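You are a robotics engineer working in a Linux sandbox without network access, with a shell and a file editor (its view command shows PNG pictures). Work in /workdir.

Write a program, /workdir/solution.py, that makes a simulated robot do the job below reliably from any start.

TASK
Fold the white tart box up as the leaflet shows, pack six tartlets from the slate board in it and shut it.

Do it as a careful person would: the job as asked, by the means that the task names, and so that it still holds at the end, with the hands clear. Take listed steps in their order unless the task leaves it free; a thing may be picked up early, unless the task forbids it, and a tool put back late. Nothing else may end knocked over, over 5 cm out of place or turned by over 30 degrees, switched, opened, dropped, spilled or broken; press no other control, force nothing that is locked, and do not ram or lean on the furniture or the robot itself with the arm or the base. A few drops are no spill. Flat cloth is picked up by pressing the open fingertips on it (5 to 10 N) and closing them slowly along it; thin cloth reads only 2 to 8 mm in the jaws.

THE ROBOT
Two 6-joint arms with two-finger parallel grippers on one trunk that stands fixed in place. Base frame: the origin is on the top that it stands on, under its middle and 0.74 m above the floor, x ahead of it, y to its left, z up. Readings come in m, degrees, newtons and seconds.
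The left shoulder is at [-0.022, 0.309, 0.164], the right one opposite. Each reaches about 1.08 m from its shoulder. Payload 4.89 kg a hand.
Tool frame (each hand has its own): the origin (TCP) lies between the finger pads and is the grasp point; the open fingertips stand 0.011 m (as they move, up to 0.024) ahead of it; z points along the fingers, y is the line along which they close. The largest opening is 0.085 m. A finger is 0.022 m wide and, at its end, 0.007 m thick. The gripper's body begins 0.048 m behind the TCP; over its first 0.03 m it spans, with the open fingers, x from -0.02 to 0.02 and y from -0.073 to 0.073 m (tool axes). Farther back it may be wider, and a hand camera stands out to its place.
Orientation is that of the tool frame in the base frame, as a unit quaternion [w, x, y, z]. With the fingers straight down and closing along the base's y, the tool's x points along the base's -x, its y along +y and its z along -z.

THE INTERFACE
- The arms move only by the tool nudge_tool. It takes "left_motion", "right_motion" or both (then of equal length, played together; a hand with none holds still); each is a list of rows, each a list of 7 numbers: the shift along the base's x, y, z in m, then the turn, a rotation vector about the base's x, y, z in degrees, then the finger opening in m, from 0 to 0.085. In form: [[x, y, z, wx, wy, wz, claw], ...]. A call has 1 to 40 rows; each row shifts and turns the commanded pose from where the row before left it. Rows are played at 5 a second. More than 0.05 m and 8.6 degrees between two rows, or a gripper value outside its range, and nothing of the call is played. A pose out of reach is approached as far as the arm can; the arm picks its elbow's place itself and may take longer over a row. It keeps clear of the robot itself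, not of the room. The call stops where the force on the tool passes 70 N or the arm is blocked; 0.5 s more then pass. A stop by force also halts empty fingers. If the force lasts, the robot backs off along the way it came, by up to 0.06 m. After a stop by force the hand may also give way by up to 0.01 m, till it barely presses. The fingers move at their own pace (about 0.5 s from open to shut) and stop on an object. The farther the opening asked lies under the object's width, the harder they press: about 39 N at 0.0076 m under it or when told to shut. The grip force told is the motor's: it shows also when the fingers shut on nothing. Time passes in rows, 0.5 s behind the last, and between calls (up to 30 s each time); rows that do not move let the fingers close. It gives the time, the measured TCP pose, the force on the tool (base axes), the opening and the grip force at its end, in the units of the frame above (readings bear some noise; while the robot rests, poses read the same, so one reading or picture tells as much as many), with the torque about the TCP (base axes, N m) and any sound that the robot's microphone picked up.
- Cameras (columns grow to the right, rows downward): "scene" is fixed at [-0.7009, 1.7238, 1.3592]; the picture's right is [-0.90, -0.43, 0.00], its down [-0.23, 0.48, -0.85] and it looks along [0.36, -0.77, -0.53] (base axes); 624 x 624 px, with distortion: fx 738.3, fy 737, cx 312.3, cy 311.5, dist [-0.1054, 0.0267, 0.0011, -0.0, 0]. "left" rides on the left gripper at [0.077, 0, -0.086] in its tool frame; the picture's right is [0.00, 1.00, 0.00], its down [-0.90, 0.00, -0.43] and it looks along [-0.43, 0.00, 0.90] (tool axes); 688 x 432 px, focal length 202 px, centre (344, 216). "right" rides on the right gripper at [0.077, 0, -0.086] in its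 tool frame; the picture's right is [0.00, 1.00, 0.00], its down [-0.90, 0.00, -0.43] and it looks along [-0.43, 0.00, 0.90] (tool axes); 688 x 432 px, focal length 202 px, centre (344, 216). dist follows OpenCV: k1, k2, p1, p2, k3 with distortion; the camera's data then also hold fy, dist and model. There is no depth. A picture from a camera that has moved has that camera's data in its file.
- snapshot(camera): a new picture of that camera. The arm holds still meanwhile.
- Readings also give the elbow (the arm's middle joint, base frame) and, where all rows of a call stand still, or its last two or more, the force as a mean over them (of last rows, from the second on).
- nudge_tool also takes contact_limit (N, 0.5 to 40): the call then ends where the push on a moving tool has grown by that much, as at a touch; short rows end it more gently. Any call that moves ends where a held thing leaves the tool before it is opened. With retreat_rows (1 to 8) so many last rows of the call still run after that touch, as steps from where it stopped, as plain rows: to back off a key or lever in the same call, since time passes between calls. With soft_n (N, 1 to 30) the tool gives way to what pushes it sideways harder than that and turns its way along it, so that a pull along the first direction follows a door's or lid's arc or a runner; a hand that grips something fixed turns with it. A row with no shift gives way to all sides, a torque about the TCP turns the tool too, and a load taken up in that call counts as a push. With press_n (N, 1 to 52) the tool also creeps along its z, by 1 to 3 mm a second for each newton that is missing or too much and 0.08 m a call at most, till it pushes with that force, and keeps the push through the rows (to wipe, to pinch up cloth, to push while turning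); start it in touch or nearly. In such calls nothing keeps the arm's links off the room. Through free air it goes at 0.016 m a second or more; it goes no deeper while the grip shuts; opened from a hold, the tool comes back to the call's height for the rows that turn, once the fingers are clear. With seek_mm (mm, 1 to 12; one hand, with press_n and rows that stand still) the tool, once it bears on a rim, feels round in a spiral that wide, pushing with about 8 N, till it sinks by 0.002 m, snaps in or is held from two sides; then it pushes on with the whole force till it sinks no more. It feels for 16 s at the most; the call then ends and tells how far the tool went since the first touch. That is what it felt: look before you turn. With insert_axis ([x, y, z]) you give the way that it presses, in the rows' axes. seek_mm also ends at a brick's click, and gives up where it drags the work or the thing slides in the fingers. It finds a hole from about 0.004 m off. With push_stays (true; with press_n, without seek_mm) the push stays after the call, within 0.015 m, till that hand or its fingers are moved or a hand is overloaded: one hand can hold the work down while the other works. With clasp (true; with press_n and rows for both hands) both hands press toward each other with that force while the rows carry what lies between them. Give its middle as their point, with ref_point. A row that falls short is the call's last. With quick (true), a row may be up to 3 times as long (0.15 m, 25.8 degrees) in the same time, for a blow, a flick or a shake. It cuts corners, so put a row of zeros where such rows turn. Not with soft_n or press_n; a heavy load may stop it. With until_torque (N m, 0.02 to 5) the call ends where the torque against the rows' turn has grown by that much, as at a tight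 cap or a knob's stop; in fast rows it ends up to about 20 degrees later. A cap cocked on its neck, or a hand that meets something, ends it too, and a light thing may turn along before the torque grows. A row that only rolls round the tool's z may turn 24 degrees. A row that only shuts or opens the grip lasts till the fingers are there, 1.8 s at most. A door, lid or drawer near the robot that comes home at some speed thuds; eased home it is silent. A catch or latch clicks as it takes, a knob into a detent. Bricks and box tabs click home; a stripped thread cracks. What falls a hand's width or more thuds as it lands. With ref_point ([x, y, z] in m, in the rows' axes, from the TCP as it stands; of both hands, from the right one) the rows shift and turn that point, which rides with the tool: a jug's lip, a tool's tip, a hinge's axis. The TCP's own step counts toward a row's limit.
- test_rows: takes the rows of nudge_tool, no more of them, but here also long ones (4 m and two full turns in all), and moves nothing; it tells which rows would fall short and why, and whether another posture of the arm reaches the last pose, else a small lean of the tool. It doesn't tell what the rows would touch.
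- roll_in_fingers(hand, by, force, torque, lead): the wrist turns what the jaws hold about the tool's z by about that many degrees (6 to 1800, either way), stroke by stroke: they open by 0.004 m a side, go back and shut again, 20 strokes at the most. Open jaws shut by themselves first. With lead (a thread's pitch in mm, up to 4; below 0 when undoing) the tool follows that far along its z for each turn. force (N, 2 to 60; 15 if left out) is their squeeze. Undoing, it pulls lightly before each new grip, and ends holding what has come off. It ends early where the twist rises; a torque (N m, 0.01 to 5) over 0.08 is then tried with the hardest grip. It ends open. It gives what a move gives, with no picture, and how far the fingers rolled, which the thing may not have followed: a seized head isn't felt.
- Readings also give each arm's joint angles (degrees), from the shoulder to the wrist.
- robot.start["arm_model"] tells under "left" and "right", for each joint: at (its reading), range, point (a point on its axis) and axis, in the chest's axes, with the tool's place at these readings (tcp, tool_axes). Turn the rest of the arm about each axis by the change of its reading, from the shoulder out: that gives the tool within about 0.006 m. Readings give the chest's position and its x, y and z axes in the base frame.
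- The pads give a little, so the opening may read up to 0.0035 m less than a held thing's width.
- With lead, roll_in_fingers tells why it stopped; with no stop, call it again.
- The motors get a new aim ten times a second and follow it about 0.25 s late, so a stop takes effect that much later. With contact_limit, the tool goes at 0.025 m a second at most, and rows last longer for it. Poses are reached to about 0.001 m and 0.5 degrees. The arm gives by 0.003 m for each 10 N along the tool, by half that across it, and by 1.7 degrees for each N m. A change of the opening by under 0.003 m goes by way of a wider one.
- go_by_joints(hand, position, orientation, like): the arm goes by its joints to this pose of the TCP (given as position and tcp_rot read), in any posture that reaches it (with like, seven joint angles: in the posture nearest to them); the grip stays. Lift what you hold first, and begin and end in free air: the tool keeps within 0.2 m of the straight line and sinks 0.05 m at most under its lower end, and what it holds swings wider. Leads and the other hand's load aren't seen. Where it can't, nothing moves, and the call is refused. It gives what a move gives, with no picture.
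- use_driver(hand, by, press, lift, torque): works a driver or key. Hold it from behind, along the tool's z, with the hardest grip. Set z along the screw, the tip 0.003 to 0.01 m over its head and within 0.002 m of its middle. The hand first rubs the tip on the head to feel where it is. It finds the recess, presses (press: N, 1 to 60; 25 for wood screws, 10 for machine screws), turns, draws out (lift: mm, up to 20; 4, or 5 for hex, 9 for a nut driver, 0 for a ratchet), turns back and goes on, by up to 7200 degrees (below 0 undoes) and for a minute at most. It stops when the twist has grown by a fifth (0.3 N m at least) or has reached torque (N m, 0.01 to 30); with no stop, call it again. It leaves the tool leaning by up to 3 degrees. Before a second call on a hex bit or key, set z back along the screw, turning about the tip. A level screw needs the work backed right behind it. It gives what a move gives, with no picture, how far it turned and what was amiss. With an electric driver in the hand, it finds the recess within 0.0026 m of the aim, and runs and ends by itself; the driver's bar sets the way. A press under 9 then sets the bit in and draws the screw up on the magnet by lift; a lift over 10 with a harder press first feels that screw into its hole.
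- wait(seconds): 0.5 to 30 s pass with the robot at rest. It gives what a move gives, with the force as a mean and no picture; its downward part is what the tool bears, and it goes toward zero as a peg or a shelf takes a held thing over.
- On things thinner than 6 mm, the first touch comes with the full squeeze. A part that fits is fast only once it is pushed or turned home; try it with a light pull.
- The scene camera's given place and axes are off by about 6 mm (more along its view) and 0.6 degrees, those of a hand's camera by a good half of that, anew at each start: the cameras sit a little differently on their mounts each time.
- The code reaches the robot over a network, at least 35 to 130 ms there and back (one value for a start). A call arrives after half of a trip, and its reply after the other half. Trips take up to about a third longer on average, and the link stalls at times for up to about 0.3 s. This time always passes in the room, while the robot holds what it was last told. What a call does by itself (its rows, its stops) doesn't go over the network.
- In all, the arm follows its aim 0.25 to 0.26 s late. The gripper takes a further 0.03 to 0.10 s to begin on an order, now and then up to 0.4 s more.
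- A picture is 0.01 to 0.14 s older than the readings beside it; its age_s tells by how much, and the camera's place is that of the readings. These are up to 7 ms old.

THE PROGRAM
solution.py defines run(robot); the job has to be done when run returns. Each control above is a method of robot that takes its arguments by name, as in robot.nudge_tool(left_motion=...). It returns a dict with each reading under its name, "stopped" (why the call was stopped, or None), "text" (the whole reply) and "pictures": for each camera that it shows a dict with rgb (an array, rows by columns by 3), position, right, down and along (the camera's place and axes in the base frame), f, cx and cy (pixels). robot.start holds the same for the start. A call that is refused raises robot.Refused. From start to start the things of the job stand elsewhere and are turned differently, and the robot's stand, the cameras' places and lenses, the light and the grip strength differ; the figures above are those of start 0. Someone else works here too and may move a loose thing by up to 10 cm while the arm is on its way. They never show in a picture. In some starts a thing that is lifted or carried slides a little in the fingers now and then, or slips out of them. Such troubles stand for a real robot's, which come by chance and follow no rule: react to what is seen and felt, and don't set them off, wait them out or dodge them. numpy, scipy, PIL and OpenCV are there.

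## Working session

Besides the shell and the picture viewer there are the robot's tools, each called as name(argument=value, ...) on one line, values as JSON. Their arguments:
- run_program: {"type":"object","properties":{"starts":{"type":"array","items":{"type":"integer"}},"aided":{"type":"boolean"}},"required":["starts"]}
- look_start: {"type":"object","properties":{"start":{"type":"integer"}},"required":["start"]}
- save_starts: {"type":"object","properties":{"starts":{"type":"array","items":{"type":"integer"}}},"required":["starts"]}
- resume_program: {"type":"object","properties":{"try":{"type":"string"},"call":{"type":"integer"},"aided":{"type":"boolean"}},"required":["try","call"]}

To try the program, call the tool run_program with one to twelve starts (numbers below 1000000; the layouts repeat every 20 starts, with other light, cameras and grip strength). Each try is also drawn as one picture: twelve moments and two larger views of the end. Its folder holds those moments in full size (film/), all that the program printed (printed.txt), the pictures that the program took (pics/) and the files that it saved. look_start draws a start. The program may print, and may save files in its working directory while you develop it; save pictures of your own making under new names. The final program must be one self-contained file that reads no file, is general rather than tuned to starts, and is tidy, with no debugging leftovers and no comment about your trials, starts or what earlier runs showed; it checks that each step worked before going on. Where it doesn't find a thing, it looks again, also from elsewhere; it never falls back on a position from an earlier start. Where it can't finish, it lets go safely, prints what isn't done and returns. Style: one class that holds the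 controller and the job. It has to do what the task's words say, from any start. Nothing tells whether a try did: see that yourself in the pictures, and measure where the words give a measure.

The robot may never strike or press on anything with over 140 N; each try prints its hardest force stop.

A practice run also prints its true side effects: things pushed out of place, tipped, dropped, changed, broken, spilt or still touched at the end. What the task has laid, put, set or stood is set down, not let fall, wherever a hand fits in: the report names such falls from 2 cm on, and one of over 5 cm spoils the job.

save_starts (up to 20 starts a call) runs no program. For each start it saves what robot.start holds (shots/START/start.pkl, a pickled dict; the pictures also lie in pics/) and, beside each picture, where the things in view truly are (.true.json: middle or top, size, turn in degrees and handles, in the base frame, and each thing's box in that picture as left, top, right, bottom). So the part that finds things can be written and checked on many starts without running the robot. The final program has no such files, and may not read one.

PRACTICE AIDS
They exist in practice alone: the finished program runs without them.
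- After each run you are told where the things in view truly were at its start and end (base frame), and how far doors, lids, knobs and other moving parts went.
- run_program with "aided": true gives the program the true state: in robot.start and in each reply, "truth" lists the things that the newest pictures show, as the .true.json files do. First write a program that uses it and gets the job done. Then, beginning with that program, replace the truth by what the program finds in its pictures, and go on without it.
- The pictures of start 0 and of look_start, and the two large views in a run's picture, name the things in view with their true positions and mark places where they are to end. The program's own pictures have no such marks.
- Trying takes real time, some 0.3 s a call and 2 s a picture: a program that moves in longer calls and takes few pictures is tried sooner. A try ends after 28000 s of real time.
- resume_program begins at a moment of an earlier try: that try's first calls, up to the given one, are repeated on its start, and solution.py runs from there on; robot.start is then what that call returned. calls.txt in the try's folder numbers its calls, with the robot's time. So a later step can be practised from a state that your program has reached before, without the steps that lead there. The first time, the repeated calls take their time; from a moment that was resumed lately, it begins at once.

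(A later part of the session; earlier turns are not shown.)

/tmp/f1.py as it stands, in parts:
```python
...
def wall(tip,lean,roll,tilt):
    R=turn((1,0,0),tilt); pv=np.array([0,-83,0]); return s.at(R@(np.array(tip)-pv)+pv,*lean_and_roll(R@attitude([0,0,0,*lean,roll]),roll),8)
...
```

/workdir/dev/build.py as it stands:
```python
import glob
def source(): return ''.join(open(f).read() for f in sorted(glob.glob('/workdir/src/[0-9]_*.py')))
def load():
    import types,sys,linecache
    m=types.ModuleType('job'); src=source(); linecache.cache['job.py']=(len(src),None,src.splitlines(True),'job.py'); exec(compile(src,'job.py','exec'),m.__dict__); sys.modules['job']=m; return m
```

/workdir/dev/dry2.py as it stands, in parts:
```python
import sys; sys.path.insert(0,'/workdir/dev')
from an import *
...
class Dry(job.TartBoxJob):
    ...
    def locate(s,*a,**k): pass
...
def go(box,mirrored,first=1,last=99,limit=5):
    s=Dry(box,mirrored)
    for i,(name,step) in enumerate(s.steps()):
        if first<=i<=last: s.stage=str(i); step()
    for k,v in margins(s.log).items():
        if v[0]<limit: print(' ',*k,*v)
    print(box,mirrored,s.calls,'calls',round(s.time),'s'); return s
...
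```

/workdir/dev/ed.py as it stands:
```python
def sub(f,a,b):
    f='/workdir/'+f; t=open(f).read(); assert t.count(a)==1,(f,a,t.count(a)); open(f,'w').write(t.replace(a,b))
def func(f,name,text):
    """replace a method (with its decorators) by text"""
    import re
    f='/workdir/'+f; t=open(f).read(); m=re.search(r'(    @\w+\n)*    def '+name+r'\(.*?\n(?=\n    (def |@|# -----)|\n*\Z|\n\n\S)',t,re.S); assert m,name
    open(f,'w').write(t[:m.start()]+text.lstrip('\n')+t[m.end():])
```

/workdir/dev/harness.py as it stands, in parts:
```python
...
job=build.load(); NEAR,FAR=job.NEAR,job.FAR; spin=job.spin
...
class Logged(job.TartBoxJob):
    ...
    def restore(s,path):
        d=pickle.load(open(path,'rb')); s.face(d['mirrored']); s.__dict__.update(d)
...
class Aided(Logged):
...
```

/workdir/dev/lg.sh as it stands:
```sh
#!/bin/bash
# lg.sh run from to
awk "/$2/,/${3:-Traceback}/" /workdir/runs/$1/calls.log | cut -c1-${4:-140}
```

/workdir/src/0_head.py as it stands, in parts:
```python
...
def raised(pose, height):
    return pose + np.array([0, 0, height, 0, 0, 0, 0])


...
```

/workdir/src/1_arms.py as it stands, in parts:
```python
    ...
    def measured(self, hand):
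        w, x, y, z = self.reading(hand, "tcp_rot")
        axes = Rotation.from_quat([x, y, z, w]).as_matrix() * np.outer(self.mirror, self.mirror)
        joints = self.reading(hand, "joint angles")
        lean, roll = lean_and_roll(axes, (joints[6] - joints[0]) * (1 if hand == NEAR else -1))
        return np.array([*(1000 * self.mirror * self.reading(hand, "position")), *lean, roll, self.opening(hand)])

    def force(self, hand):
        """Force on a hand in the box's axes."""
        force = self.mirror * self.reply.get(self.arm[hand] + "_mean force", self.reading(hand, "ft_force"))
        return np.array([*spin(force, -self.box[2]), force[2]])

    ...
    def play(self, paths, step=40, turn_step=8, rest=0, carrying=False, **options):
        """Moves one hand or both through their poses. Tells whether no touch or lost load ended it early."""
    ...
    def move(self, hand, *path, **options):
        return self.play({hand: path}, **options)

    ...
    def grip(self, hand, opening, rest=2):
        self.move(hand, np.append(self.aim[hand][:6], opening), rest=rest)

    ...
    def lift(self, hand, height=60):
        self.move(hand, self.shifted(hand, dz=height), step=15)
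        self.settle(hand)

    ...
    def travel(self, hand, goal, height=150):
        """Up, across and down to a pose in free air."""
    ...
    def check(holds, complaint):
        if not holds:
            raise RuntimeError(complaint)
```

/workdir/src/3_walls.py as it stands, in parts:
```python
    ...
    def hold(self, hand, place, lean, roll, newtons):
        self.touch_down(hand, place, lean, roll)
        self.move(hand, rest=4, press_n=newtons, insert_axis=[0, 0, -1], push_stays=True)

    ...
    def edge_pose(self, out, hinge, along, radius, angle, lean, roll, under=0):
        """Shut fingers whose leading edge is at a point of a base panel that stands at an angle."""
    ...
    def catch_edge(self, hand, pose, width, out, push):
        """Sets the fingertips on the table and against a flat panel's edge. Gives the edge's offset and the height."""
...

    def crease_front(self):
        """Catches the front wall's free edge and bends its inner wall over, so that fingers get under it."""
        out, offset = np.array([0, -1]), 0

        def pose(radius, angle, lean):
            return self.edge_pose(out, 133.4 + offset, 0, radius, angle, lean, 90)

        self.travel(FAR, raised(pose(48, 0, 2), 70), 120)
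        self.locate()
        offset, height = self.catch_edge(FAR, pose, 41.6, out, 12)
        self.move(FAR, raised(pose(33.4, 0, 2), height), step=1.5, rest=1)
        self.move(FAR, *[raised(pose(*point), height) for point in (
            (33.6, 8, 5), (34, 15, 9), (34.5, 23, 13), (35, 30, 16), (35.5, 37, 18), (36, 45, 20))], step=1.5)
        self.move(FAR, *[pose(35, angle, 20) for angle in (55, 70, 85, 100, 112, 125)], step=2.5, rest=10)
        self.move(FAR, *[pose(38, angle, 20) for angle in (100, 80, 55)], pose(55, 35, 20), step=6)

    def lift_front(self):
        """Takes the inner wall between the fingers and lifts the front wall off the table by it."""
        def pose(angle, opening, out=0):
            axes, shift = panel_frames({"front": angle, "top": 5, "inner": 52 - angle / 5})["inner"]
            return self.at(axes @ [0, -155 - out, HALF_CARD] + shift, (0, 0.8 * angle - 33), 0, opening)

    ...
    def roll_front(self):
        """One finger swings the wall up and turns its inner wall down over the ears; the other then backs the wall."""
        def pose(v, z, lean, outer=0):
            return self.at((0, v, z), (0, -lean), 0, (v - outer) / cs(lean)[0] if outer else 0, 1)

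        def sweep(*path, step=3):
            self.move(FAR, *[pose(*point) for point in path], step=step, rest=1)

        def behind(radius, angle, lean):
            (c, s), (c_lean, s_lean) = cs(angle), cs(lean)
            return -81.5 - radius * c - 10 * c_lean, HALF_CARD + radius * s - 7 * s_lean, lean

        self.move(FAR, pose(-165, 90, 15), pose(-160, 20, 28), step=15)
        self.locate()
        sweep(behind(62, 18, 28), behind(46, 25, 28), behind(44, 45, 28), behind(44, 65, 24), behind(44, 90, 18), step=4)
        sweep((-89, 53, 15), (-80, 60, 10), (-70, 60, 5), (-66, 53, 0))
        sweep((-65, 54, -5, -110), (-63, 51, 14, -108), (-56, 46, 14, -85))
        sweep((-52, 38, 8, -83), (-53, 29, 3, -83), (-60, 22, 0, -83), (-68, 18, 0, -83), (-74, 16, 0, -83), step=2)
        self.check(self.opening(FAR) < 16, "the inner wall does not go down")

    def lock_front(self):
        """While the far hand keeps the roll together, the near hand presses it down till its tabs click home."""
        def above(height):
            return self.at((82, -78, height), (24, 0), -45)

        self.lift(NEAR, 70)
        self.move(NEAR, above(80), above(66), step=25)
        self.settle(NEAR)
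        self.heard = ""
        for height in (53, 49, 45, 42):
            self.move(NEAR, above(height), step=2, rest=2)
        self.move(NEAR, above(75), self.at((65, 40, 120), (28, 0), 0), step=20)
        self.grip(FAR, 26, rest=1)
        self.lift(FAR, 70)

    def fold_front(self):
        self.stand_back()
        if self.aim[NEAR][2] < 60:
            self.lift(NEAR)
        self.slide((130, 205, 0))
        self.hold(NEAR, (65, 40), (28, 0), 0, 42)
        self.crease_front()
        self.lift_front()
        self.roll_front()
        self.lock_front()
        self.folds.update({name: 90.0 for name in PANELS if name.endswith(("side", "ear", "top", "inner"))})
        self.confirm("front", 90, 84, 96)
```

```bash
cd /workdir; cat > /tmp/e.py <<'EOF'
import sys; sys.path.insert(0,'/workdir/dev')
from ed import *
f='src/3_walls.py'
func(f,'crease_front','''
    def crease_front(self):
        """Catches the free edge of the front wall and bends its top over, so that fingers get under the inner wall."""
        out, offset = np.array([0, -1]), 0

        def pose(radius, angle, lean):
            return self.edge_pose(out, 126.7 + offset, 10, radius, angle, lean, 90)

        self.hold(NEAR, (15, -99), (20, 16), -90, 42)
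        self.travel(FAR, raised(pose(55, 0, 2), 50), 120)
        self.locate()
        offset, height = self.catch_edge(FAR, pose, 48.3, out, 12)
        self.move(FAR, raised(pose(40.1, 0, 2), height), step=1.5, rest=1)
        self.move(FAR, *[raised(pose(*point), height) for point in (
            (40.3, 8, 5), (40.7, 15, 9), (41.2, 23, 13), (41.5, 30, 16), (41.5, 37, 18), (41.5, 45, 20))], step=1.5)
        self.move(FAR, *[pose(40, angle, 20) for angle in (55, 70, 85, 100, 115)], step=2.5, rest=10)
        self.move(FAR, *[pose(44, angle, 20) for angle in (95, 75, 55)], pose(62, 35, 20), step=6)
        self.lift(NEAR, 80)
''')
sub(f,'''{"front": angle, "top": 5, "inner": 52 - angle / 5}''','''{"front": angle, "top": 52 - angle / 5, "inner": 5}''')
sub(f,"[0, -155 - out, HALF_CARD]","[0, -152 - out, HALF_CARD]")
sub(f,'''        self.hold(NEAR, (65, 40), (28, 0), 0, 42)
        self.crease_front()
''','''        self.crease_front()
        self.hold(NEAR, (65, 40), (28, 0), 0, 30)
''')
sub(f,'''        sweep((-65, 54, -5, -110), (-63, 51, 14, -108), (-56, 46, 14, -85))
        sweep((-52, 38, 8, -83), (-53, 29, 3, -83), (-60, 22, 0, -83), (-68, 18, 0, -83), (-74, 16, 0, -83), step=2)
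''','''        sweep((-60, 53, -5, -110), (-58, 50, 14, -108), (-52, 44, 14, -85))
        sweep((-50, 30, 6, -83), (-52, 20, 0, -83))
        sweep((-60, 14, 0, -83), (-68, 12, 0, -83), step=2)
        sweep((-74, 12, 0, -83), step=2)
''')
sub(f,"(-70, 60, 5), (-66, 53, 0))","(-70, 60, 5), (-62, 53, 0))")
EOF
python /tmp/e.py; cat > solution.py <<'EOF'
import sys; sys.path.insert(0,'/workdir/dev')
from harness import *
def run(robot):
    s=Aided(robot); s.restore('../058_start1/state_214.pkl'); s.go(9)
EOF
cd dev; python dry2.py
```

```text
  3: near leaf -3 [275, 172, 27, 8, -2, -11, 0]
  10: far leaf -6 [206, -68, 35, 10, -28, 182, 0]
  10:leave_wall/grip far leaf -1 [209, -32, 38, 10, 0, 180, 28]
  12: far leaf -2 [211, 162, 189, -15, -84, 171, 0]
(66, 167, -11) False 301 calls 758 s
(33, 199, 12) True 308 calls 776 s
```

resume_program(try="058_start1", call=214, aided=true)

```text
start 1: the program ran to its end; ended at 491 s after 84 calls; force stops 0; side effects: tart box left side is still touched; picture: runs/065_start1/film.png
truly, at the start (base frame, m): white tart box middle [0.157, 0.199, 0.002], turned -21.0 degrees; tartlet middle [0.057, -0.235, 0.021], turned -104.0 degrees; white tart box inside top [0.157, 0.201, 0.003], turned -21.0 degrees; tartlet middle [0.129, -0.264, 0.021], turned 162.0 degrees; tartlet middle [0.087, -0.16, 0.021], turned -57.0 degrees; tartlet middle [0.159, -0.19, 0.021], turned -151.0 degrees; tart box leaflet middle [0.468, 0.132, 0.133], turned -105.0 degrees; white tart box right front ear middle [0.238, 0.053, 0.002], turned to -0.0 degrees (shut 90.0, open 0.0); white tart box right side middle [0.277, 0.153, 0.002], turned to 0.0 degrees (shut 90.0, open 0.0); white tart box right back ear middle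 [0.314, 0.25, 0.002], turned to 0.0 degrees (shut 90.0, open 0.0)
truly, at the end (base frame, m): white tart box middle [0.085, 0.148, 0.002], turned 80.0 degrees; white tart box inside top [0.083, 0.149, 0.003], turned 80.0 degrees; tartlet middle [0.087, -0.16, 0.021], turned -57.0 degrees; tartlet middle [0.231, -0.219, 0.021], turned 115.0 degrees; white tart box inner wall middle [0.173, 0.133, 0.052], turned to 71.6 degrees (shut 90.0, open 0.0); white tart box wall top middle [0.193, 0.129, 0.041], turned to 34.2 degrees (shut 90.0, open 0.0); white tart box front wall middle [0.179, 0.132, 0.019], turned to 52.3 degrees (shut 90.0, open 0.0); white tart box right front ear middle [0.178, 0.213, 0.027], turned to 87.1 degrees (shut 90.0, open 0.0); white tart box left front ear middle [0.151, 0.056, 0.026], turned to 84.5 degrees (shut 90.0, open 0.0); white tart box right side middle [0.104, 0.256, 0.024], turned to 84.1 degrees (shut 90.0, open 0.0); white tart box left side middle [0.066, 0.042, 0.024], turned to 85.9 degrees (shut 90.0, open 0.0); white tart box right back ear middle [0.021, 0.245, 0.027], turned to 84.5 degrees (shut 90.0, open 0.0); white tart box left back ear middle [-0.009, 0.081, 0.026], turned to 83.7 degrees (shut 90.0, open 0.0); white tart box back wall middle [-0.017, 0.167, 0.002], turned to 0.1 degrees (shut 90.0, open 0.0); tart box leaflet middle [0.468, 0.132, 0.133], turned -105.0 degrees; white tart box lid middle [-0.115, 0.184, 0.001], turned to -0.4 degrees (shut 90.0, open 0.0)
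truly, parts that move: white tart box right front ear turns from 90 (shut) to 0 (open) degrees: -0 at the start, -0 to 90.5 on the way, 87.1 at the end; white tart box right side turns from 90 (shut) to 0 (open) degrees: 0 at the start, 0 to 89.8 on the way, 84.1 at the end; white tart box right back ear turns from 90 (shut) to 0 (open) degrees: 0 at the start, 0 to 85.1 on the way, 84.5 at the end; white tart box left side turns from 90 (shut) to 0 (open) degrees: 82.1 at the start, 81.5 to 88 on the way, 85.9 at the end; white tart box left back ear turns from 90 (shut) to 0 (open) degrees: 84.9 at the start, 83.7 to 84.9 on the way, 83.7 at the end; white tart box left front ear turns from 90 (shut) to 0 (open) degrees: 84.4 at the start, 84.3 to 90.5 on the way, 84.5 at the end; white tart box back wall turns from 90 (shut) to 0 (open) degrees: 0.1 at the start, -0.8 to 2.1 on the way, 0.1 at the end; white tart box front wall turns from 90 (shut) to 0 (open) degrees: 0 at the start, 0 to 90.6 on the way, 52.3 at the end
FAILED raising the back wall and lid RuntimeError('the fingers miss the front wall') call 298 213 s real
```

```bash
cd /workdir; dev/lg.sh 065_start1 'crease_front' 'XXX' 140 | cut -c1-150 | tail -n 75
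```

```text
238 hold<crease_front:282  n[15,-99,5] F[-8,3,32] w0.0 RF=84 
239 travel<crease_front:256  f[11,-192,98] F[-1,0,-1] w0.0  
240 travel<crease_front:260  f[10,-194,53] F[0,0,0] w0.0  
   locate [135.6, 204.8, 1.1] was [129.8, 205.4, -0.2]
244 catch_edge<crease_front:351  f[11,-193,6] F[-1,0,0] w0.0  
246 catch_edge<crease_front:355  f[11,-194,0] F[0,-1,3] w0.0  
247 catch_edge<crease_front:361  f[10,-187,0] F[0,-12,3] w0.0 miss4  
248 crease_front<fold_front:448  f[10,-187,0] F[3,-19,5] w0.0 miss7  
249 crease_front<fold_front:449  f[10,-173,29] F[0,-20,14] w0.0 miss5 IW=34 WT=12 box[136.4, 205.6, 0.9] 
250 crease_front<fold_front:451  f[12,-122,36] F[0,-1,5] w0.0 IW=112 WT=8 
251 crease_front<fold_front:452  f[11,-190,33] F[0,0,1] w0.0 WT=1 IW=60 
252 lift<crease_front:233  n[6,-99,73] F[0,1,0] w0.0 miss13 RS=84 
254 travel<touch_down:256  n[67,40,89] F[0,0,0] w0.0  
255 travel<touch_down:260  n[65,43,13] F[-1,0,0] w0.0  
257 touch_down<hold:277  n[65,40,8] F[0,0,1] w0.0 miss11  !! (left hand): the force on the tool changed by as much as was asked; the c
258 hold<fold_front:282  n[65,39,7] F[-5,1,26] w0.0  
259 lift_front<fold_front:461  f[1,-167,61] F[0,-1,0] w26.2  
   locate [137.2, 205.4, 0.8] was [135.6, 204.8, 1.1]
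262 lift_front<fold_front:463  f[-1,-142,21] F[1,0,0] w25.9 box[137.4, 205.4, 0.9] 
263 grip<lift_front:214  f[-1,-143,20] F[0,-5,0] w3.0 IW=57 FW=2 
264 lift_front<fold_front:466  f[1,-90,69] F[-4,-5,5] w3.1 IW=44 FW=70 RF=86 box[138.8, 205.6, 0.8] 
265 lift_front<fold_front:467  f[0,-121,56] F[4,-3,3] w2.9 IW=48 FW=41 
266 grip<lift_front:214  f[0,-121,56] F[0,0,0] w26.1 FW=34 
267 lift_front<fold_front:469  f[1,-122,94] F[1,-1,-1] w26.1  
268 roll_front<fold_front:483  f[0,-160,20] F[0,0,0] w0.0  
   locate [139.0, 205.6, 0.8] was [137.2, 205.4, 0.8]
271 sweep<roll_front:477  f[3,-93,44] F[0,-3,-2] w0.0 IW=53 FW=88 RF=89 LF=89 LS=82 
272 sweep<roll_front:477  f[2,-63,55] F[-1,-1,4] w0.0 IW=82 WT=5 FW=90 
273 sweep<roll_front:477  f[2,-70,42] F[0,-2,2] w35.4 WT=7 IW=102 FW=83 LS=83 
274 sweep<roll_front:477  f[2,-69,39] F[-1,-1,1] w35.2 miss19 IW=107 FW=85 !! (right hand): the held thing left the tool; the commanded pose
275 sweep<roll_front:477  f[0,-67,23] F[1,-1,11] w32.1 IW=119 WT=17 FW=90 
276 sweep<roll_front:477  f[0,-73,15] F[1,4,9] w20.2 IW=124 WT=34 RS=86 LS=86 
277 sweep<roll_front:477  f[0,-77,11] F[4,2,1] w12.2 WT=51 
278 lift<lock_front:233  n[62,40,70] F[1,0,1] w0.0 miss8 IW=122 WT=54 
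280 lock_front<fold_front:499  n[82,-78,66] F[0,-1,0] w0.0 WT=56 
282 lock_front<fold_front:503  n[81,-78,53] F[0,0,0] w0.0  
283 lock_front<fold_front:503  n[81,-78,52] F[-5,0,11] w0.0 WT=57 
284 lock_front<fold_front:503  n[82,-79,51] F[-4,0,20] w0.0 miss6 IW=118 WT=61 RS=88 LS=88 
285 lock_front<fold_front:503  n[82,-79,51] F[-8,-2,30] w0.0 miss8  
286 lock_front<fold_front:504  n[65,40,120] F[0,0,0] w0.0  
287 grip<lock_front:214  f[-1,-78,11] F[0,1,1] w27.3 IW=106 FW=88 WT=48 box[138.8, 198.2, 0.6] 
288 lift<lock_front:233  f[-2,-79,81] F[1,1,0] w26.6 WT=45 IW=104 BW=2 LID=2 box[137.8, 192.0, 0.6]t12 
   locate [138.8, 192.6, 0.8] was [139.0, 205.6, 0.8]
== 10 raising the back wall and lid (from call 291, 479.7 s)
292 travel<take_wall:256  f[44,-78,87] F[0,0,0] w29.6 IW=72 WT=34 FW=52 LF=85 RF=87 RS=84 BW=0 LID=-0 box[85.2, 147.8, 79.8] 
293 travel<take_wall:260  f[44,-78,70] F[1,0,0] w29.6  
   locate [85.2, 147.8, 79.7] was [138.8, 192.6, 0.8]
297 take_wall<raise_lid:533  f[24,-92,57] F[-37,-40,-14] w29.6 miss52 LS=86 
298 grip<take_wall:214  f[24,-92,56] F[-37,-39,-14] w0.0 miss52  
Traceback (most recent call last):
  File "/workdir/dev/harness.py", line 66, in go
    if first<=i<=last: s.mark(f'{i} {name}'); step()
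                                              ~~~~^^
  File "job.py", line 571, in raise_lid
    self.take_wall(FAR)
    ~~~~~~~~~~~~~~^^^^^
  File "job.py", line 535, in take_wall
    self.check(7 < self.opening(hand) < 12, "the fingers miss the front wall")
    ~~~~~~~~~~^^^^^^^^^^^^^^^^^^^^^^^^^^^^^^^^^^^^^^^^^^^^^^^^^^^^^^^^^^^^^^^^
  File "job.py", line 266, in check
    raise RuntimeError(complaint)
RuntimeError: the fingers miss the front wall
```

```bash
cd /workdir; cat > solution.py <<'EOF'
import sys; sys.path.insert(0,'/workdir/dev')
from harness import *
cs=job.cs
def run(robot):
    s=Aided(robot); s.restore('../058_start1/state_214.pkl'); s.n=281
    s.aim={h:s.measured(h) for h in (NEAR,FAR)}; s.box=np.array([139.0, 205.6, 0.8]); s.aim[FAR][6]=9
    def above(h,v): return s.at((82, v, h), (24, 0), -45)
    def both(p,**k): s.play({NEAR:[p],FAR:[s.aim[FAR]]},step=2,rest=2)
    both(above(60,-74))
    for h in (52,48,44,40,36):
        both(above(h,-74))
        if 'click' in s.heard: break
    if 'click' not in s.heard:
        s.grip(FAR,12); both(s.aim[NEAR]); s.grip(FAR,15); both(s.aim[NEAR]); s.grip(FAR,9); both(s.aim[NEAR])
    both(above(60,-74))
EOF
```

```text
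(no output)
```

resume_program(try="065_start1", call=281, aided=true)

```text
start 1: the program ran to its end; ended at 489 s after 13 calls; force stops 0; side effects: tart box is still touched; tart box front is still touched; tart box inner is still touched; picture: runs/066_start1/film.png
truly, at the start (base frame, m): white tart box middle [0.157, 0.199, 0.002], turned -21.0 degrees; tartlet middle [0.057, -0.235, 0.021], turned -104.0 degrees; white tart box inside top [0.157, 0.201, 0.003], turned -21.0 degrees; tartlet middle [0.129, -0.264, 0.021], turned 162.0 degrees; tartlet middle [0.087, -0.16, 0.021], turned -57.0 degrees; tartlet middle [0.159, -0.19, 0.021], turned -151.0 degrees; tart box leaflet middle [0.468, 0.132, 0.133], turned -105.0 degrees; white tart box right front ear middle [0.238, 0.053, 0.002], turned to -0.0 degrees (shut 90.0, open 0.0); white tart box right side middle [0.277, 0.153, 0.002], turned to 0.0 degrees (shut 90.0, open 0.0); white tart box right back ear middle [0.314, 0.25, 0.002], turned to 0.0 degrees (shut 90.0, open 0.0)
truly, at the end (base frame, m): white tart box middle [0.14, 0.204, 0.002], turned 1.0 degrees; white tart box inside top [0.14, 0.206, 0.003], turned 1.0 degrees; tartlet middle [0.129, -0.264, 0.021], turned 162.0 degrees; tartlet middle [0.231, -0.219, 0.021], turned 115.0 degrees; tartlet middle [0.159, -0.19, 0.021], turned -151.0 degrees; white tart box inner wall middle [0.14, 0.137, 0.035], turned to 131.6 degrees (shut 90.0, open 0.0); white tart box front wall middle [0.14, 0.123, 0.025], turned to 90.4 degrees (shut 90.0, open 0.0); white tart box wall top middle [0.14, 0.124, 0.05], turned to 14.5 degrees (shut 90.0, open 0.0); white tart box right front ear middle [0.22,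 0.127, 0.026], turned to 89.9 degrees (shut 90.0, open 0.0); white tart box left front ear middle [0.061, 0.125, 0.026], turned to 89.9 degrees (shut 90.0, open 0.0); white tart box right side middle [0.247, 0.206, 0.024], turned to 87.1 degrees (shut 90.0, open 0.0); white tart box left side middle [0.032, 0.203, 0.024], turned to 87.1 degrees (shut 90.0, open 0.0); white tart box right back ear middle [0.221, 0.286, 0.025], turned to 85.0 degrees (shut 90.0, open 0.0); white tart box left back ear middle [0.056, 0.284, 0.025], turned to 84.8 degrees (shut 90.0, open 0.0); white tart box back wall middle [0.139, 0.309, 0.002], turned to 0.1 degrees (shut 90.0, open 0.0); tart box leaflet middle [0.468, 0.132, 0.133], turned -105.0 degrees
truly, parts that move: white tart box right front ear turns from 90 (shut) to 0 (open) degrees: -0 at the start, -0 to 90.7 on the way, 89.9 at the end; white tart box right side turns from 90 (shut) to 0 (open) degrees: 0 at the start, 0 to 91.7 on the way, 87.1 at the end; white tart box right back ear turns from 90 (shut) to 0 (open) degrees: 0 at the start, 0 to 85.1 on the way, 85 at the end; white tart box left side turns from 90 (shut) to 0 (open) degrees: 82.1 at the start, 81.6 to 87.1 on the way, 87.1 at the end; white tart box left back ear turns from 90 (shut) to 0 (open) degrees: 84.9 at the start, 84.8 to 84.9 on the way, 84.8 at the end; white tart box left front ear turns from 90 (shut) to 0 (open) degrees: 84.4 at the start, 84.3 to 90.7 on the way, 89.9 at the end; white tart box back wall turns from 90 (shut) to 0 (open) degrees: 0.1 at the start, -0.8 to 0.2 on the way, 0.1 at the end; white tart box front wall turns from 90 (shut) to 0 (open) degrees: 0 at the start, 0 to 90.6 on the way, 90.4 at the end
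```

```bash
cd /workdir; cut -c1-190 runs/066_start1/calls.log
```

```text
282   n[82,-74,60] F[0,0,0] w0.1 f[1,-72,5] F[-1,8,22] w33.7 IW=129 FW=90 WT=13 RF=90 LF=90 RS=86 LS=86 box[138.8, 204.6, 0.8] 
283   n[82,-74,56] F[-3,2,12] w0.1 miss4 f[1,-72,5] F[-1,7,22] w33.7  
284   n[82,-74,56] F[-6,-2,23] w0.1 miss8 f[1,-72,5] F[-1,7,22] w33.7  
285   n[83,-74,56] F[-8,4,37] w0.1 miss12 f[1,-73,5] F[0,6,22] w33.7  
286   n[83,-75,56] F[-12,6,54] w0.1 miss16 f[1,-73,5] F[0,6,22] w33.7  
287   n[83,-75,56] F[-13,5,67] w0.1 miss20 f[2,-73,5] F[1,5,23] w33.7  
288 grip:214  f[2,-73,6] F[1,-2,0] w33.0 box[139.8, 203.8, 0.6]t1 
289   n[84,-75,55] F[-12,4,66] w0.1 miss19 f[2,-73,6] F[2,-2,0] w32.9  
290 grip:214  f[2,-73,6] F[2,-2,0] w32.9  
291   n[84,-75,55] F[-10,5,66] w0.1 miss19 f[3,-73,6] F[3,-2,0] w32.9  
292 grip:214  f[3,-73,6] F[5,-2,0] w32.7 WT=15 box[140.8, 204.2, 0.6] 
293   n[84,-75,56] F[-10,5,66] w0.1 miss20 f[3,-73,6] F[6,-2,0] w32.7  
294   n[82,-74,59] F[0,0,0] w0.1 f[1,-73,6] F[0,0,1] w31.9 IW=132 box[139.6, 204.2, 0.5] 
```

```bash
cd /workdir; for r in 055_start1 056_start1 057_start1 058_start5 058_start9 059_start1; do echo "#### $r"; awk '/== 9/,/Traceback/' runs/$r/calls.log | grep -E "front" | grep -E "IW=|FW=|WT=" | cut -c1-135 | head -12; done
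```

```text
#### 055_start1
286 raise_front<fold_front:438  f[-1,-167,31] F[-9,-19,16] w0.0 miss5 IW=42 WT=9 box[130.9, 208.6, -1.4] 
287 raise_front<fold_front:441  f[1,-194,3] F[0,0,0] w0.0 IW=18 WT=1 
288 raise_front<fold_front:443  f[-1,-176,4] F[0,-7,2] w0.0 IW=23 WT=2 
289 raise_front<fold_front:445  f[1,-156,34] F[-1,-2,-1] w0.0 IW=32 WT=9 FW=15 
290 raise_front<fold_front:445  f[0,-129,61] F[-1,-3,0] w0.0 FW=43 
291 raise_front<fold_front:445  f[0,-84,73] F[0,-2,0] w0.0 IW=28 WT=7 FW=81 
292 sweep<roll_front:450  f[0,-98,75] F[0,-1,0] w0.0 IW=24 WT=4 FW=72 
293 sweep<roll_front:450  f[1,-70,47] F[0,-2,24] w0.0 miss11 WT=12 FW=108 RS=66 RF=152 LF=152 LS=66 
294 sweep<roll_front:450  f[0,-59,53] F[0,-6,2] w0.0 IW=20 WT=8 RB=82 FW=111 RS=60 LS=60 
295 sweep<roll_front:450  f[0,-76,57] F[1,-2,4] w43.7 IW=25 RB=81 RS=57 RF=146 LF=146 LS=57 
296 sweep<roll_front:450  f[0,-67,44] F[0,-1,6] w36.8 WT=6 IW=22 FW=113 RF=150 LF=150 
297 sweep<roll_front:450  f[0,-62,11] F[0,6,10] w52.0 miss4 FW=110 WT=18 IW=67 RS=59 RF=158 LF=158 LS=59 
#### 056_start1
#### 057_start1
#### 058_start5
259 raise_front<fold_front:448  f[-2,-166,33] F[-6,-17,15] w0.0 miss6 IW=41 WT=13 box[131.1, 207.3, -0.7] 
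260 raise_front<fold_front:451  f[-2,-143,40] F[-7,-6,31] w0.0 miss11 IW=86 WT=2 
261 raise_front<fold_front:452  f[0,-190,10] F[0,0,-1] w0.0 IW=39 
264 raise_front<fold_front:456  f[-1,-151,29] F[0,-2,-1] w0.0 IW=57 WT=7 FW=10 
265 raise_front<fold_front:456  f[-1,-124,52] F[0,-3,0] w0.0 IW=73 WT=10 FW=30 
266 raise_front<fold_front:456  f[0,-92,62] F[1,-2,2] w0.0 IW=79 FW=54 
267 sweep<roll_front:461  f[-2,-92,64] F[-1,-2,2] w0.0 IW=85 FW=43 
268 sweep<roll_front:461  f[-2,-66,60] F[1,-1,3] w0.0 IW=91 FW=62 
269 sweep<roll_front:461  f[-2,-62,46] F[-2,-1,6] w0.0 IW=110 WT=12 RS=90 LF=88 RF=91 LS=90 
270 sweep<roll_front:461  f[-2,-58,53] F[0,0,0] w0.0 RS=82 IW=58 FW=32 WT=3 LF=85 RF=88 LS=84 
273 sweep<roll_front:461  f[-2,-64,5] F[2,0,4] w36.9 FW=26 
276 lock_front<fold_front:479  f[-2,-78,7] F[1,1,2] w22.0 FW=22 
#### 058_start9
257 raise_front<fold_front:448  f[-2,-167,32] F[-4,-17,14] w0.0 miss6 IW=36 WT=16 box[130.4, 207.7, -1.0] 
258 raise_front<fold_front:451  f[-1,-145,40] F[-4,-7,28] w0.0 miss11 IW=83 WT=3 
259 raise_front<fold_front:452  f[0,-190,10] F[0,0,0] w0.0 IW=37 
262 raise_front<fold_front:456  f[0,-150,30] F[1,-2,-1] w0.0 IW=55 WT=9 FW=10 
263 raise_front<fold_front:456  f[-1,-125,52] F[0,-3,0] w0.0 IW=68 WT=12 FW=33 
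264 raise_front<fold_front:456  f[-1,-92,62] F[1,-2,2] w0.0 IW=73 FW=58 
265 sweep<roll_front:461  f[-1,-93,64] F[0,-2,2] w0.0 IW=77 FW=49 
266 sweep<roll_front:461  f[-1,-66,60] F[1,-2,3] w0.0 IW=81 WT=14 FW=72 
267 sweep<roll_front:461  f[-2,-60,48] F[-1,1,10] w0.0 miss6 IW=98 RS=84 FW=77 LF=87 
268 sweep<roll_front:461  f[-2,-59,54] F[0,-1,3] w0.0 IW=90 RS=83 
269 sweep<roll_front:461  f[-3,-77,55] F[0,-1,2] w44.2 IW=87 WT=10 FW=39 LF=85 
270 sweep<roll_front:461  f[-2,-70,42] F[1,-3,5] w33.7 IW=126 WT=13 LF=104 RF=102 
#### 059_start1
249 crease_front<fold_front:448  f[-2,-178,21] F[-1,-17,5] w0.0 miss6 IW=13 WT=14 FW=2 box[131.4, 208.7, -1.0] 
250 crease_front<fold_front:450  f[1,-130,28] F[0,-4,3] w0.0 IW=100 WT=12 FW=-0 
251 crease_front<fold_front:451  f[0,-193,28] F[0,1,-1] w0.0 IW=52 WT=5 
255 sweep<roll_front:459  f[0,-140,34] F[0,-2,-1] w0.0 IW=71 WT=8 FW=10 
256 sweep<roll_front:459  f[-1,-100,59] F[0,0,0] w0.0 IW=52 FW=-0 WT=3 
```

```bash
cd /workdir; cat > /tmp/e.py <<'EOF'
import sys; sys.path.insert(0,'/workdir/dev')
from ed import *
f='src/3_walls.py'
func(f,'crease_front','''
    def crease_front(self):
        """Catches the front wall's free edge and bends its inner wall over, so that fingers get under it."""
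        out, offset = np.array([0, -1]), 0

        def pose(radius, angle, lean):
            return self.edge_pose(out, 133.4 + offset, 0, radius, angle, lean, 90)

        self.travel(FAR, raised(pose(48, 0, 2), 70), 120)
        self.locate()
        offset, height = self.catch_edge(FAR, pose, 41.6, out, 12)
        self.move(FAR, raised(pose(33.4, 0, 2), height), step=1.5, rest=1)
        self.move(FAR, *[raised(pose(*point), height) for point in (
            (33.6, 8, 5), (34, 15, 9), (34.5, 23, 13), (35, 30, 16), (35.5, 37, 18), (36, 45, 20))], step=1.5)
        self.move(FAR, *[pose(35, angle, 20) for angle in (55, 70, 85, 100, 112, 125)], step=2.5, rest=10)
        self.move(FAR, *[pose(38, angle, 20) for angle in (100, 80, 55)], pose(55, 35, 20), step=6)
''')
sub(f,'''{"front": angle, "top": 52 - angle / 5, "inner": 5}''','''{"front": angle, "top": 5, "inner": 52 - angle / 5}''')
sub(f,"[0, -152 - out, HALF_CARD]","[0, -155 - out, HALF_CARD]")
sub(f,'''        self.crease_front()
        self.hold(NEAR, (65, 40), (28, 0), 0, 30)
''','''        self.hold(NEAR, (65, 40), (28, 0), 0, 42)
        self.crease_front()
''')
sub(f,'''        sweep((-60, 53, -5, -110), (-58, 50, 14, -108), (-52, 44, 14, -85))
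        sweep((-50, 30, 6, -83), (-52, 20, 0, -83))
        sweep((-60, 14, 0, -83), (-68, 12, 0, -83), step=2)
        sweep((-74, 12, 0, -83), step=2)
''','''        sweep((-63, 54, -5, -110), (-63, 51, 14, -108), (-62, 47, 14, -85))
        sweep((-66, 42, 8, -83))
        for p in ((-67, 36, 3, -83), (-67, 30, 0, -83), (-67, 24, 0, -83), (-68, 18, 0, -83), (-69, 13, 0, -83), (-72, 10, 0, -83)):
            sweep(p, step=2)
''')
sub(f,"(-70, 60, 5), (-62, 53, 0))","(-70, 60, 5), (-65, 53, 0))")
sub(f,"self.at((82, -78, height), (24, 0), -45)","self.at((82, -75, height), (24, 0), -45)")
sub(f,'''        for height in (53, 49, 45, 42):
            self.move(NEAR, above(height), step=2, rest=2)
''','''        for height in (50, 46, 43, 40, 37, 34):
            self.play({NEAR: [above(height)], FAR: [self.aim[FAR]]}, step=2, rest=2)
            if self.force(NEAR)[2] > 50:
                break
        self.check("click" in self.heard, "the tabs do not click")
''')
EOF
python /tmp/e.py; cat > solution.py <<'EOF'
import sys; sys.path.insert(0,'/workdir/dev')
from harness import *
def run(robot):
    s=Aided(robot); s.restore('../058_start1/state_214.pkl'); s.go(9)
EOF
```

```text
(no output)
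```

resume_program(try="058_start1", call=214, aided=true)

```text
start 1: the program ran to its end; ended at 469 s after 71 calls; force stops 0; side effects: tart box front is still touched; tart box roll is still touched; tart box inner is still touched; picture: runs/067_start1/film.png
truly, at the start (base frame, m): white tart box middle [0.157, 0.199, 0.002], turned -21.0 degrees; tartlet middle [0.057, -0.235, 0.021], turned -104.0 degrees; white tart box inside top [0.157, 0.201, 0.003], turned -21.0 degrees; tartlet middle [0.129, -0.264, 0.021], turned 162.0 degrees; tartlet middle [0.087, -0.16, 0.021], turned -57.0 degrees; tartlet middle [0.159, -0.19, 0.021], turned -151.0 degrees; tart box leaflet middle [0.468, 0.132, 0.133], turned -105.0 degrees; white tart box right front ear middle [0.238, 0.053, 0.002], turned to -0.0 degrees (shut 90.0, open 0.0); white tart box right side middle [0.277, 0.153, 0.002], turned to 0.0 degrees (shut 90.0, open 0.0); white tart box right back ear middle [0.314, 0.25, 0.002], turned to 0.0 degrees (shut 90.0, open 0.0)
truly, at the end (base frame, m): white tart box middle [0.133, 0.209, 0.002], turned -1.0 degrees; white tart box inside top [0.133, 0.21, 0.004], turned -1.0 degrees; tartlet middle [0.129, -0.264, 0.021], turned 162.0 degrees; tartlet middle [0.231, -0.219, 0.021], turned 115.0 degrees; white tart box inner wall middle [0.132, 0.134, 0.027], turned to 106.3 degrees (shut 90.0, open 0.0); white tart box front wall middle [0.131, 0.127, 0.024], turned to 89.6 degrees (shut 90.0, open 0.0); white tart box wall top middle [0.132, 0.13, 0.048], turned to 70.1 degrees (shut 90.0, open 0.0); white tart box right front ear middle [0.21, 0.128, 0.025], turned to 89.6 degrees (shut 90.0, open 0.0); white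 tart box left front ear middle [0.053, 0.132, 0.025], turned to 89.6 degrees (shut 90.0, open 0.0); white tart box right side middle [0.241, 0.206, 0.024], turned to 88.3 degrees (shut 90.0, open 0.0); white tart box left side middle [0.026, 0.211, 0.025], turned to 88.3 degrees (shut 90.0, open 0.0); white tart box right back ear middle [0.217, 0.287, 0.025], turned to 85.0 degrees (shut 90.0, open 0.0); white tart box left back ear middle [0.054, 0.291, 0.026], turned to 84.8 degrees (shut 90.0, open 0.0); white tart box back wall middle [0.136, 0.313, 0.002], turned to -0.5 degrees (shut 90.0, open 0.0); tart box leaflet middle [0.468, 0.132, 0.133], turned -105.0 degrees; white tart box lid middle [0.139, 0.412, 0.002], turned to -0.0 degrees (shut 90.0, open 0.0)
truly, parts that move: white tart box right front ear turns from 90 (shut) to 0 (open) degrees: -0 at the start, -0 to 91.2 on the way, 89.6 at the end; white tart box right side turns from 90 (shut) to 0 (open) degrees: 0 at the start, 0 to 88.3 on the way, 88.3 at the end; white tart box right back ear turns from 90 (shut) to 0 (open) degrees: 0 at the start, 0 to 85.1 on the way, 85 at the end; white tart box left side turns from 90 (shut) to 0 (open) degrees: 82.1 at the start, 81.6 to 88.3 on the way, 88.3 at the end; white tart box left back ear turns from 90 (shut) to 0 (open) degrees: 84.9 at the start, 84.8 to 84.9 on the way, 84.8 at the end; white tart box left front ear turns from 90 (shut) to 0 (open) degrees: 84.4 at the start, 84.3 to 91.2 on the way, 89.6 at the end; white tart box back wall turns from 90 (shut) to 0 (open) degrees: 0.1 at the start, -0.7 to 0.4 on the way, -0.5 at the end; white tart box front wall turns from 90 (shut) to 0 (open) degrees: 0 at the start, -0.1 to 90.7 on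 the way, 89.6 at the end
FAILED rolling the front wall RuntimeError('the tabs do not click') call 285 231 s real
```

```bash
cd /workdir; dev/lg.sh 067_start1 'roll_front' '== 11' 150 | head -n 60
```

```text
261 roll_front<fold_front:481  f[0,-161,19] F[1,0,1] w0.0  
   locate [132.0, 207.8, -0.9] was [131.6, 208.6, -1.2]
264 sweep<roll_front:475  f[1,-93,44] F[-2,-2,0] w0.0 IW=51 FW=87 RF=89 LF=89 
265 sweep<roll_front:475  f[0,-67,55] F[1,0,3] w0.0 IW=80 WT=9 FW=88 
266 sweep<roll_front:475  f[0,-75,47] F[-2,-2,6] w24.8 IW=95 FW=84 
267 sweep<roll_front:475  f[0,-76,47] F[0,-1,5] w17.5 miss7 WT=11 IW=100 FW=88 !! (right hand): the held thing left the tool; the commanded pose is no
268 sweep<roll_front:475  f[0,-74,43] F[1,-1,10] w17.8 WT=13 IW=107 FW=91 RF=91 LF=91 
269 sweep<roll_front:475  f[0,-74,42] F[-2,-2,19] w17.7 miss7 WT=15 IW=110 
270 sweep<roll_front:475  f[0,-73,40] F[-1,-2,30] w19.8 miss10 WT=19 IW=112 RS=84 
271 sweep<roll_front:475  f[0,-73,37] F[0,-5,37] w21.5 miss13 WT=26 IW=114 LS=85 
272 sweep<roll_front:475  f[0,-74,26] F[-1,-4,25] w18.7 miss8 WT=37 IW=117 RS=86 LS=86 
273 sweep<roll_front:475  f[0,-75,16] F[1,-2,10] w16.6 WT=43 IW=123 
274 sweep<roll_front:475  f[0,-76,12] F[0,-3,10] w13.1 WT=50 
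275 lift<lock_front:233  n[60,38,68] F[0,0,0] w0.0 miss10  
277 lock_front<fold_front:497  n[83,-75,66] F[0,-1,1] w0.0 IW=121 WT=52 RS=88 LS=88 
279 lock_front<fold_front:501  n[82,-75,53] F[-2,1,11] w0.0 f[0,-77,10] F[0,-2,6] w12.3 WT=55 
280 lock_front<fold_front:501  n[82,-76,53] F[0,1,21] w0.0 miss7 f[0,-77,8] F[0,0,2] w11.7 IW=114 WT=62 RF=90 LF=90 !! (right hand): the held thing le
281 lock_front<fold_front:501  n[83,-76,51] F[-2,0,25] w0.0 miss5 f[0,-77,9] F[0,0,-3] w11.7 IW=112 WT=64 box[132.6, 208.4, -1.2] 
282 lock_front<fold_front:501  n[83,-76,51] F[-4,0,32] w0.0 miss8 f[0,-77,10] F[1,-1,-3] w12.0 IW=107 WT=70 
283 lock_front<fold_front:501  n[83,-76,51] F[-6,0,40] w0.0 miss11 f[0,-76,10] F[0,0,-3] w11.8  
284 lock_front<fold_front:501  n[83,-76,51] F[-9,2,48] w0.0 miss14 f[1,-76,10] F[1,-1,-2] w12.1  
285 lock_front<fold_front:501  n[83,-76,50] F[-8,0,56] w0.0 miss16 f[1,-76,10] F[2,0,-2] w12.1  
Traceback (most recent call last):
  File "/workdir/dev/harness.py", line 66, in go
    if first<=i<=last: s.mark(f'{i} {name}'); step()
                                              ~~~~^^
  File "job.py", line 518, in fold_front
    self.lock_front()
    ~~~~~~~~~~~~~~~^^
  File "job.py", line 504, in lock_front
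    self.check("click" in self.heard, "the tabs do not click")
    ~~~~~~~~~~^^^^^^^^^^^^^^^^^^^^^^^^^^^^^^^^^^^^^^^^^^^^^^^^
  File "job.py", line 266, in check
    raise RuntimeError(complaint)
RuntimeError: the tabs do not click
```

```bash
cd /workdir; cat > /tmp/e.py <<'EOF'
import sys; sys.path.insert(0,'/workdir/dev')
from ed import *
f='src/3_walls.py'
sub(f,'''        sweep((-63, 54, -5, -110), (-63, 51, 14, -108), (-62, 47, 14, -85))
        sweep((-66, 42, 8, -83))
        for p in ((-67, 36, 3, -83), (-67, 30, 0, -83), (-67, 24, 0, -83), (-68, 18, 0, -83), (-69, 13, 0, -83), (-72, 10, 0, -83)):
            sweep(p, step=2)
''','''        sweep((-63, 54, -5, -110), (-61, 51, 14, -108), (-58, 45, 14, -85))
        for p in ((-58, 36, 7, -83), (-59, 28, 2, -83), (-62, 20, 0, -83), (-66, 13, 0, -83), (-72, 9, 0, -83)):
            sweep(p, step=2)
''')
sub(f,'''        for height in (50, 46, 43, 40, 37, 34):
            self.play({NEAR: [above(height)], FAR: [self.aim[FAR]]}, step=2, rest=2)
            if self.force(NEAR)[2] > 50:
                break
''','''        for height, opening in ((46, 10), (43, 5), (40, 10), (40, 0), (38, 9), (36, 9)):
            self.play({NEAR: [above(height)], FAR: [np.append(self.aim[FAR][:6], opening)]}, step=2, rest=3)
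            if self.force(NEAR)[2] > 50:
                break
''')
EOF
python /tmp/e.py
```

```text
(no output)
```

resume_program(try="058_start1", call=214, aided=true)

```text
start 1: the program ran to its end; ended at 471 s after 69 calls; force stops 0; side effects: tart box front is still touched; tart box roll is still touched; tart box inner is still touched; picture: runs/068_start1/film.png
truly, at the start (base frame, m): white tart box middle [0.157, 0.199, 0.002], turned -21.0 degrees; tartlet middle [0.057, -0.235, 0.021], turned -104.0 degrees; white tart box inside top [0.157, 0.201, 0.003], turned -21.0 degrees; tartlet middle [0.129, -0.264, 0.021], turned 162.0 degrees; tartlet middle [0.087, -0.16, 0.021], turned -57.0 degrees; tartlet middle [0.159, -0.19, 0.021], turned -151.0 degrees; tart box leaflet middle [0.468, 0.132, 0.133], turned -105.0 degrees; white tart box right front ear middle [0.238, 0.053, 0.002], turned to -0.0 degrees (shut 90.0, open 0.0); white tart box right side middle [0.277, 0.153, 0.002], turned to 0.0 degrees (shut 90.0, open 0.0); white tart box right back ear middle [0.314, 0.25, 0.002], turned to 0.0 degrees (shut 90.0, open 0.0)
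truly, at the end (base frame, m): white tart box middle [0.132, 0.207, 0.002], turned -1.0 degrees; white tart box inside top [0.132, 0.209, 0.004], turned -1.0 degrees; tartlet middle [0.129, -0.264, 0.021], turned 162.0 degrees; tartlet middle [0.231, -0.219, 0.021], turned 115.0 degrees; white tart box inner wall middle [0.13, 0.132, 0.026], turned to 105.9 degrees (shut 90.0, open 0.0); white tart box front wall middle [0.13, 0.126, 0.024], turned to 90.4 degrees (shut 90.0, open 0.0); white tart box wall top middle [0.13, 0.129, 0.047], turned to 74.4 degrees (shut 90.0, open 0.0); white tart box right front ear middle [0.209, 0.127, 0.025], turned to 89.8 degrees (shut 90.0, open 0.0); white tart box left front ear middle [0.052, 0.131, 0.025], turned to 89.8 degrees (shut 90.0, open 0.0); white tart box right side middle [0.239, 0.205, 0.025], turned to 88.5 degrees (shut 90.0, open 0.0); white tart box left side middle [0.025, 0.21, 0.025], turned to 88.5 degrees (shut 90.0, open 0.0); white tart box right back ear middle [0.216, 0.286, 0.026], turned to 85.0 degrees (shut 90.0, open 0.0); white tart box left back ear middle [0.053, 0.29, 0.026], turned to 84.8 degrees (shut 90.0, open 0.0); white tart box back wall middle [0.135, 0.312, 0.003], turned to -0.8 degrees (shut 90.0, open 0.0); tart box leaflet middle [0.468, 0.132, 0.133], turned -105.0 degrees; white tart box lid middle [0.137, 0.411, 0.002], turned to -0.1 degrees (shut 90.0, open 0.0)
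truly, parts that move: white tart box right front ear turns from 90 (shut) to 0 (open) degrees: -0 at the start, -0 to 90.7 on the way, 89.8 at the end; white tart box right side turns from 90 (shut) to 0 (open) degrees: 0 at the start, 0 to 88.5 on the way, 88.5 at the end; white tart box right back ear turns from 90 (shut) to 0 (open) degrees: 0 at the start, 0 to 85.1 on the way, 85 at the end; white tart box left side turns from 90 (shut) to 0 (open) degrees: 82.1 at the start, 81.6 to 88.5 on the way, 88.5 at the end; white tart box left back ear turns from 90 (shut) to 0 (open) degrees: 84.9 at the start, 84.8 to 84.9 on the way, 84.8 at the end; white tart box left front ear turns from 90 (shut) to 0 (open) degrees: 84.4 at the start, 84.3 to 90.7 on the way, 89.8 at the end; white tart box back wall turns from 90 (shut) to 0 (open) degrees: 0.1 at the start, -0.8 to 0.4 on the way, -0.8 at the end; white tart box front wall turns from 90 (shut) to 0 (open) degrees: 0 at the start, -0.1 to 90.6 on the way, 90.4 at the end
FAILED rolling the front wall RuntimeError('the tabs do not click') call 283 182 s real
```

```bash
cd /workdir; dev/lg.sh 068_start1 'roll_front' '== 11' 150 | head -n 70
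```

```text
261 roll_front<fold_front:481  f[0,-161,19] F[0,0,0] w0.0  
   locate [131.6, 206.6, -1.2] was [131.4, 207.6, -1.2]
264 sweep<roll_front:475  f[1,-93,45] F[0,-3,0] w0.0 IW=51 FW=87 RF=89 LF=89 
265 sweep<roll_front:475  f[1,-66,55] F[1,0,4] w0.0 IW=82 WT=8 
266 sweep<roll_front:475  f[0,-73,44] F[-1,-2,5] w28.6 IW=100 FW=84 RS=83 
267 sweep<roll_front:475  f[1,-71,38] F[0,-1,3] w25.9 WT=12 IW=111 FW=88 !! (right hand): the held thing left the tool; the commanded pose is now the
268 sweep<roll_front:475  f[0,-70,36] F[2,-1,5] w25.9 IW=114 FW=90 
269 sweep<roll_front:475  f[0,-70,33] F[0,-3,13] w25.4 miss5 WT=15 IW=117 RF=91 LF=91 
270 sweep<roll_front:475  f[0,-71,28] F[1,-5,21] w24.2 miss8 WT=22 IW=119 RS=85 LS=85 
271 sweep<roll_front:475  f[0,-74,16] F[2,-1,10] w18.7 IW=124 WT=37 RS=87 LS=87 
272 sweep<roll_front:475  f[0,-76,12] F[-2,-1,12] w13.4 WT=48 
273 lift<lock_front:233  n[63,40,65] F[0,1,0] w0.0 miss12 IW=122 WT=52 
275 lock_front<fold_front:496  n[83,-77,66] F[-1,1,0] w0.0  
277 lock_front<fold_front:500  n[84,-75,53] F[-3,1,18] w0.0 miss7 f[1,-77,7] F[1,-1,3] w11.5 IW=116 WT=61 !!  (right hand): the held thing left the to
278 lock_front<fold_front:500  n[83,-77,51] F[2,0,18] w0.0 miss6 f[0,-77,10] F[1,1,-1] w11.5 IW=114 WT=62 
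279 lock_front<fold_front:500  n[83,-76,51] F[-1,0,28] w0.0 miss8 f[0,-78,10] F[-2,-1,0] w9.2 IW=116 
280 lock_front<fold_front:500  n[83,-76,50] F[-1,-1,35] w0.0 miss10 f[1,-77,11] F[0,2,0] w11.8 IW=108 WT=69 RS=88 LS=88 
281 lock_front<fold_front:500  n[83,-76,50] F[-1,-2,35] w0.0 miss10 f[1,-78,11] F[0,-1,3] w9.3 IW=111 
282 lock_front<fold_front:500  n[83,-76,50] F[-3,-1,42] w0.0 miss12 f[0,-78,10] F[-1,-1,1] w9.3 IW=106 WT=74 
283 lock_front<fold_front:500  n[83,-76,50] F[-4,-1,48] w0.0 miss14 f[0,-78,10] F[-2,-2,3] w9.3  
Traceback (most recent call last):
  File "/workdir/dev/harness.py", line 66, in go
    if first<=i<=last: s.mark(f'{i} {name}'); step()
                                              ~~~~^^
  File "job.py", line 517, in fold_front
    self.lock_front()
    ~~~~~~~~~~~~~~~^^
  File "job.py", line 503, in lock_front
    self.check("click" in self.heard, "the tabs do not click")
    ~~~~~~~~~~^^^^^^^^^^^^^^^^^^^^^^^^^^^^^^^^^^^^^^^^^^^^^^^^
  File "job.py", line 266, in check
    raise RuntimeError(complaint)
RuntimeError: the tabs do not click
```

```bash
cd /workdir; cat > /tmp/e.py <<'EOF'
import sys; sys.path.insert(0,'/workdir/dev')
from ed import *
f='src/3_walls.py'
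sub(f,"self.at((82, -75, height), (24, 0), -45)","self.at((88, -80, height), (20, 20), -45)")
sub(f,"((46, 10), (43, 5), (40, 10), (40, 0), (38, 9), (36, 9))","((45, 9), (42, 9), (40, 9), (38, 9), (36, 9))")
sub(f,"(-72, 9, 0, -83)","(-74, 9, 0, -83)")
EOF
python /tmp/e.py; cd dev; python dry2.py
```

```text
  3: near leaf -3 [275, 172, 27, 8, -2, -11, 0]
  10: far leaf -6 [206, -68, 35, 10, -28, 182, 0]
  10:leave_wall/grip far leaf -1 [209, -32, 38, 10, 0, 180, 28]
  12: far leaf -2 [211, 162, 189, -15, -84, 171, 0]
(66, 167, -11) False 299 calls 753 s
(33, 199, 12) True 306 calls 771 s
```

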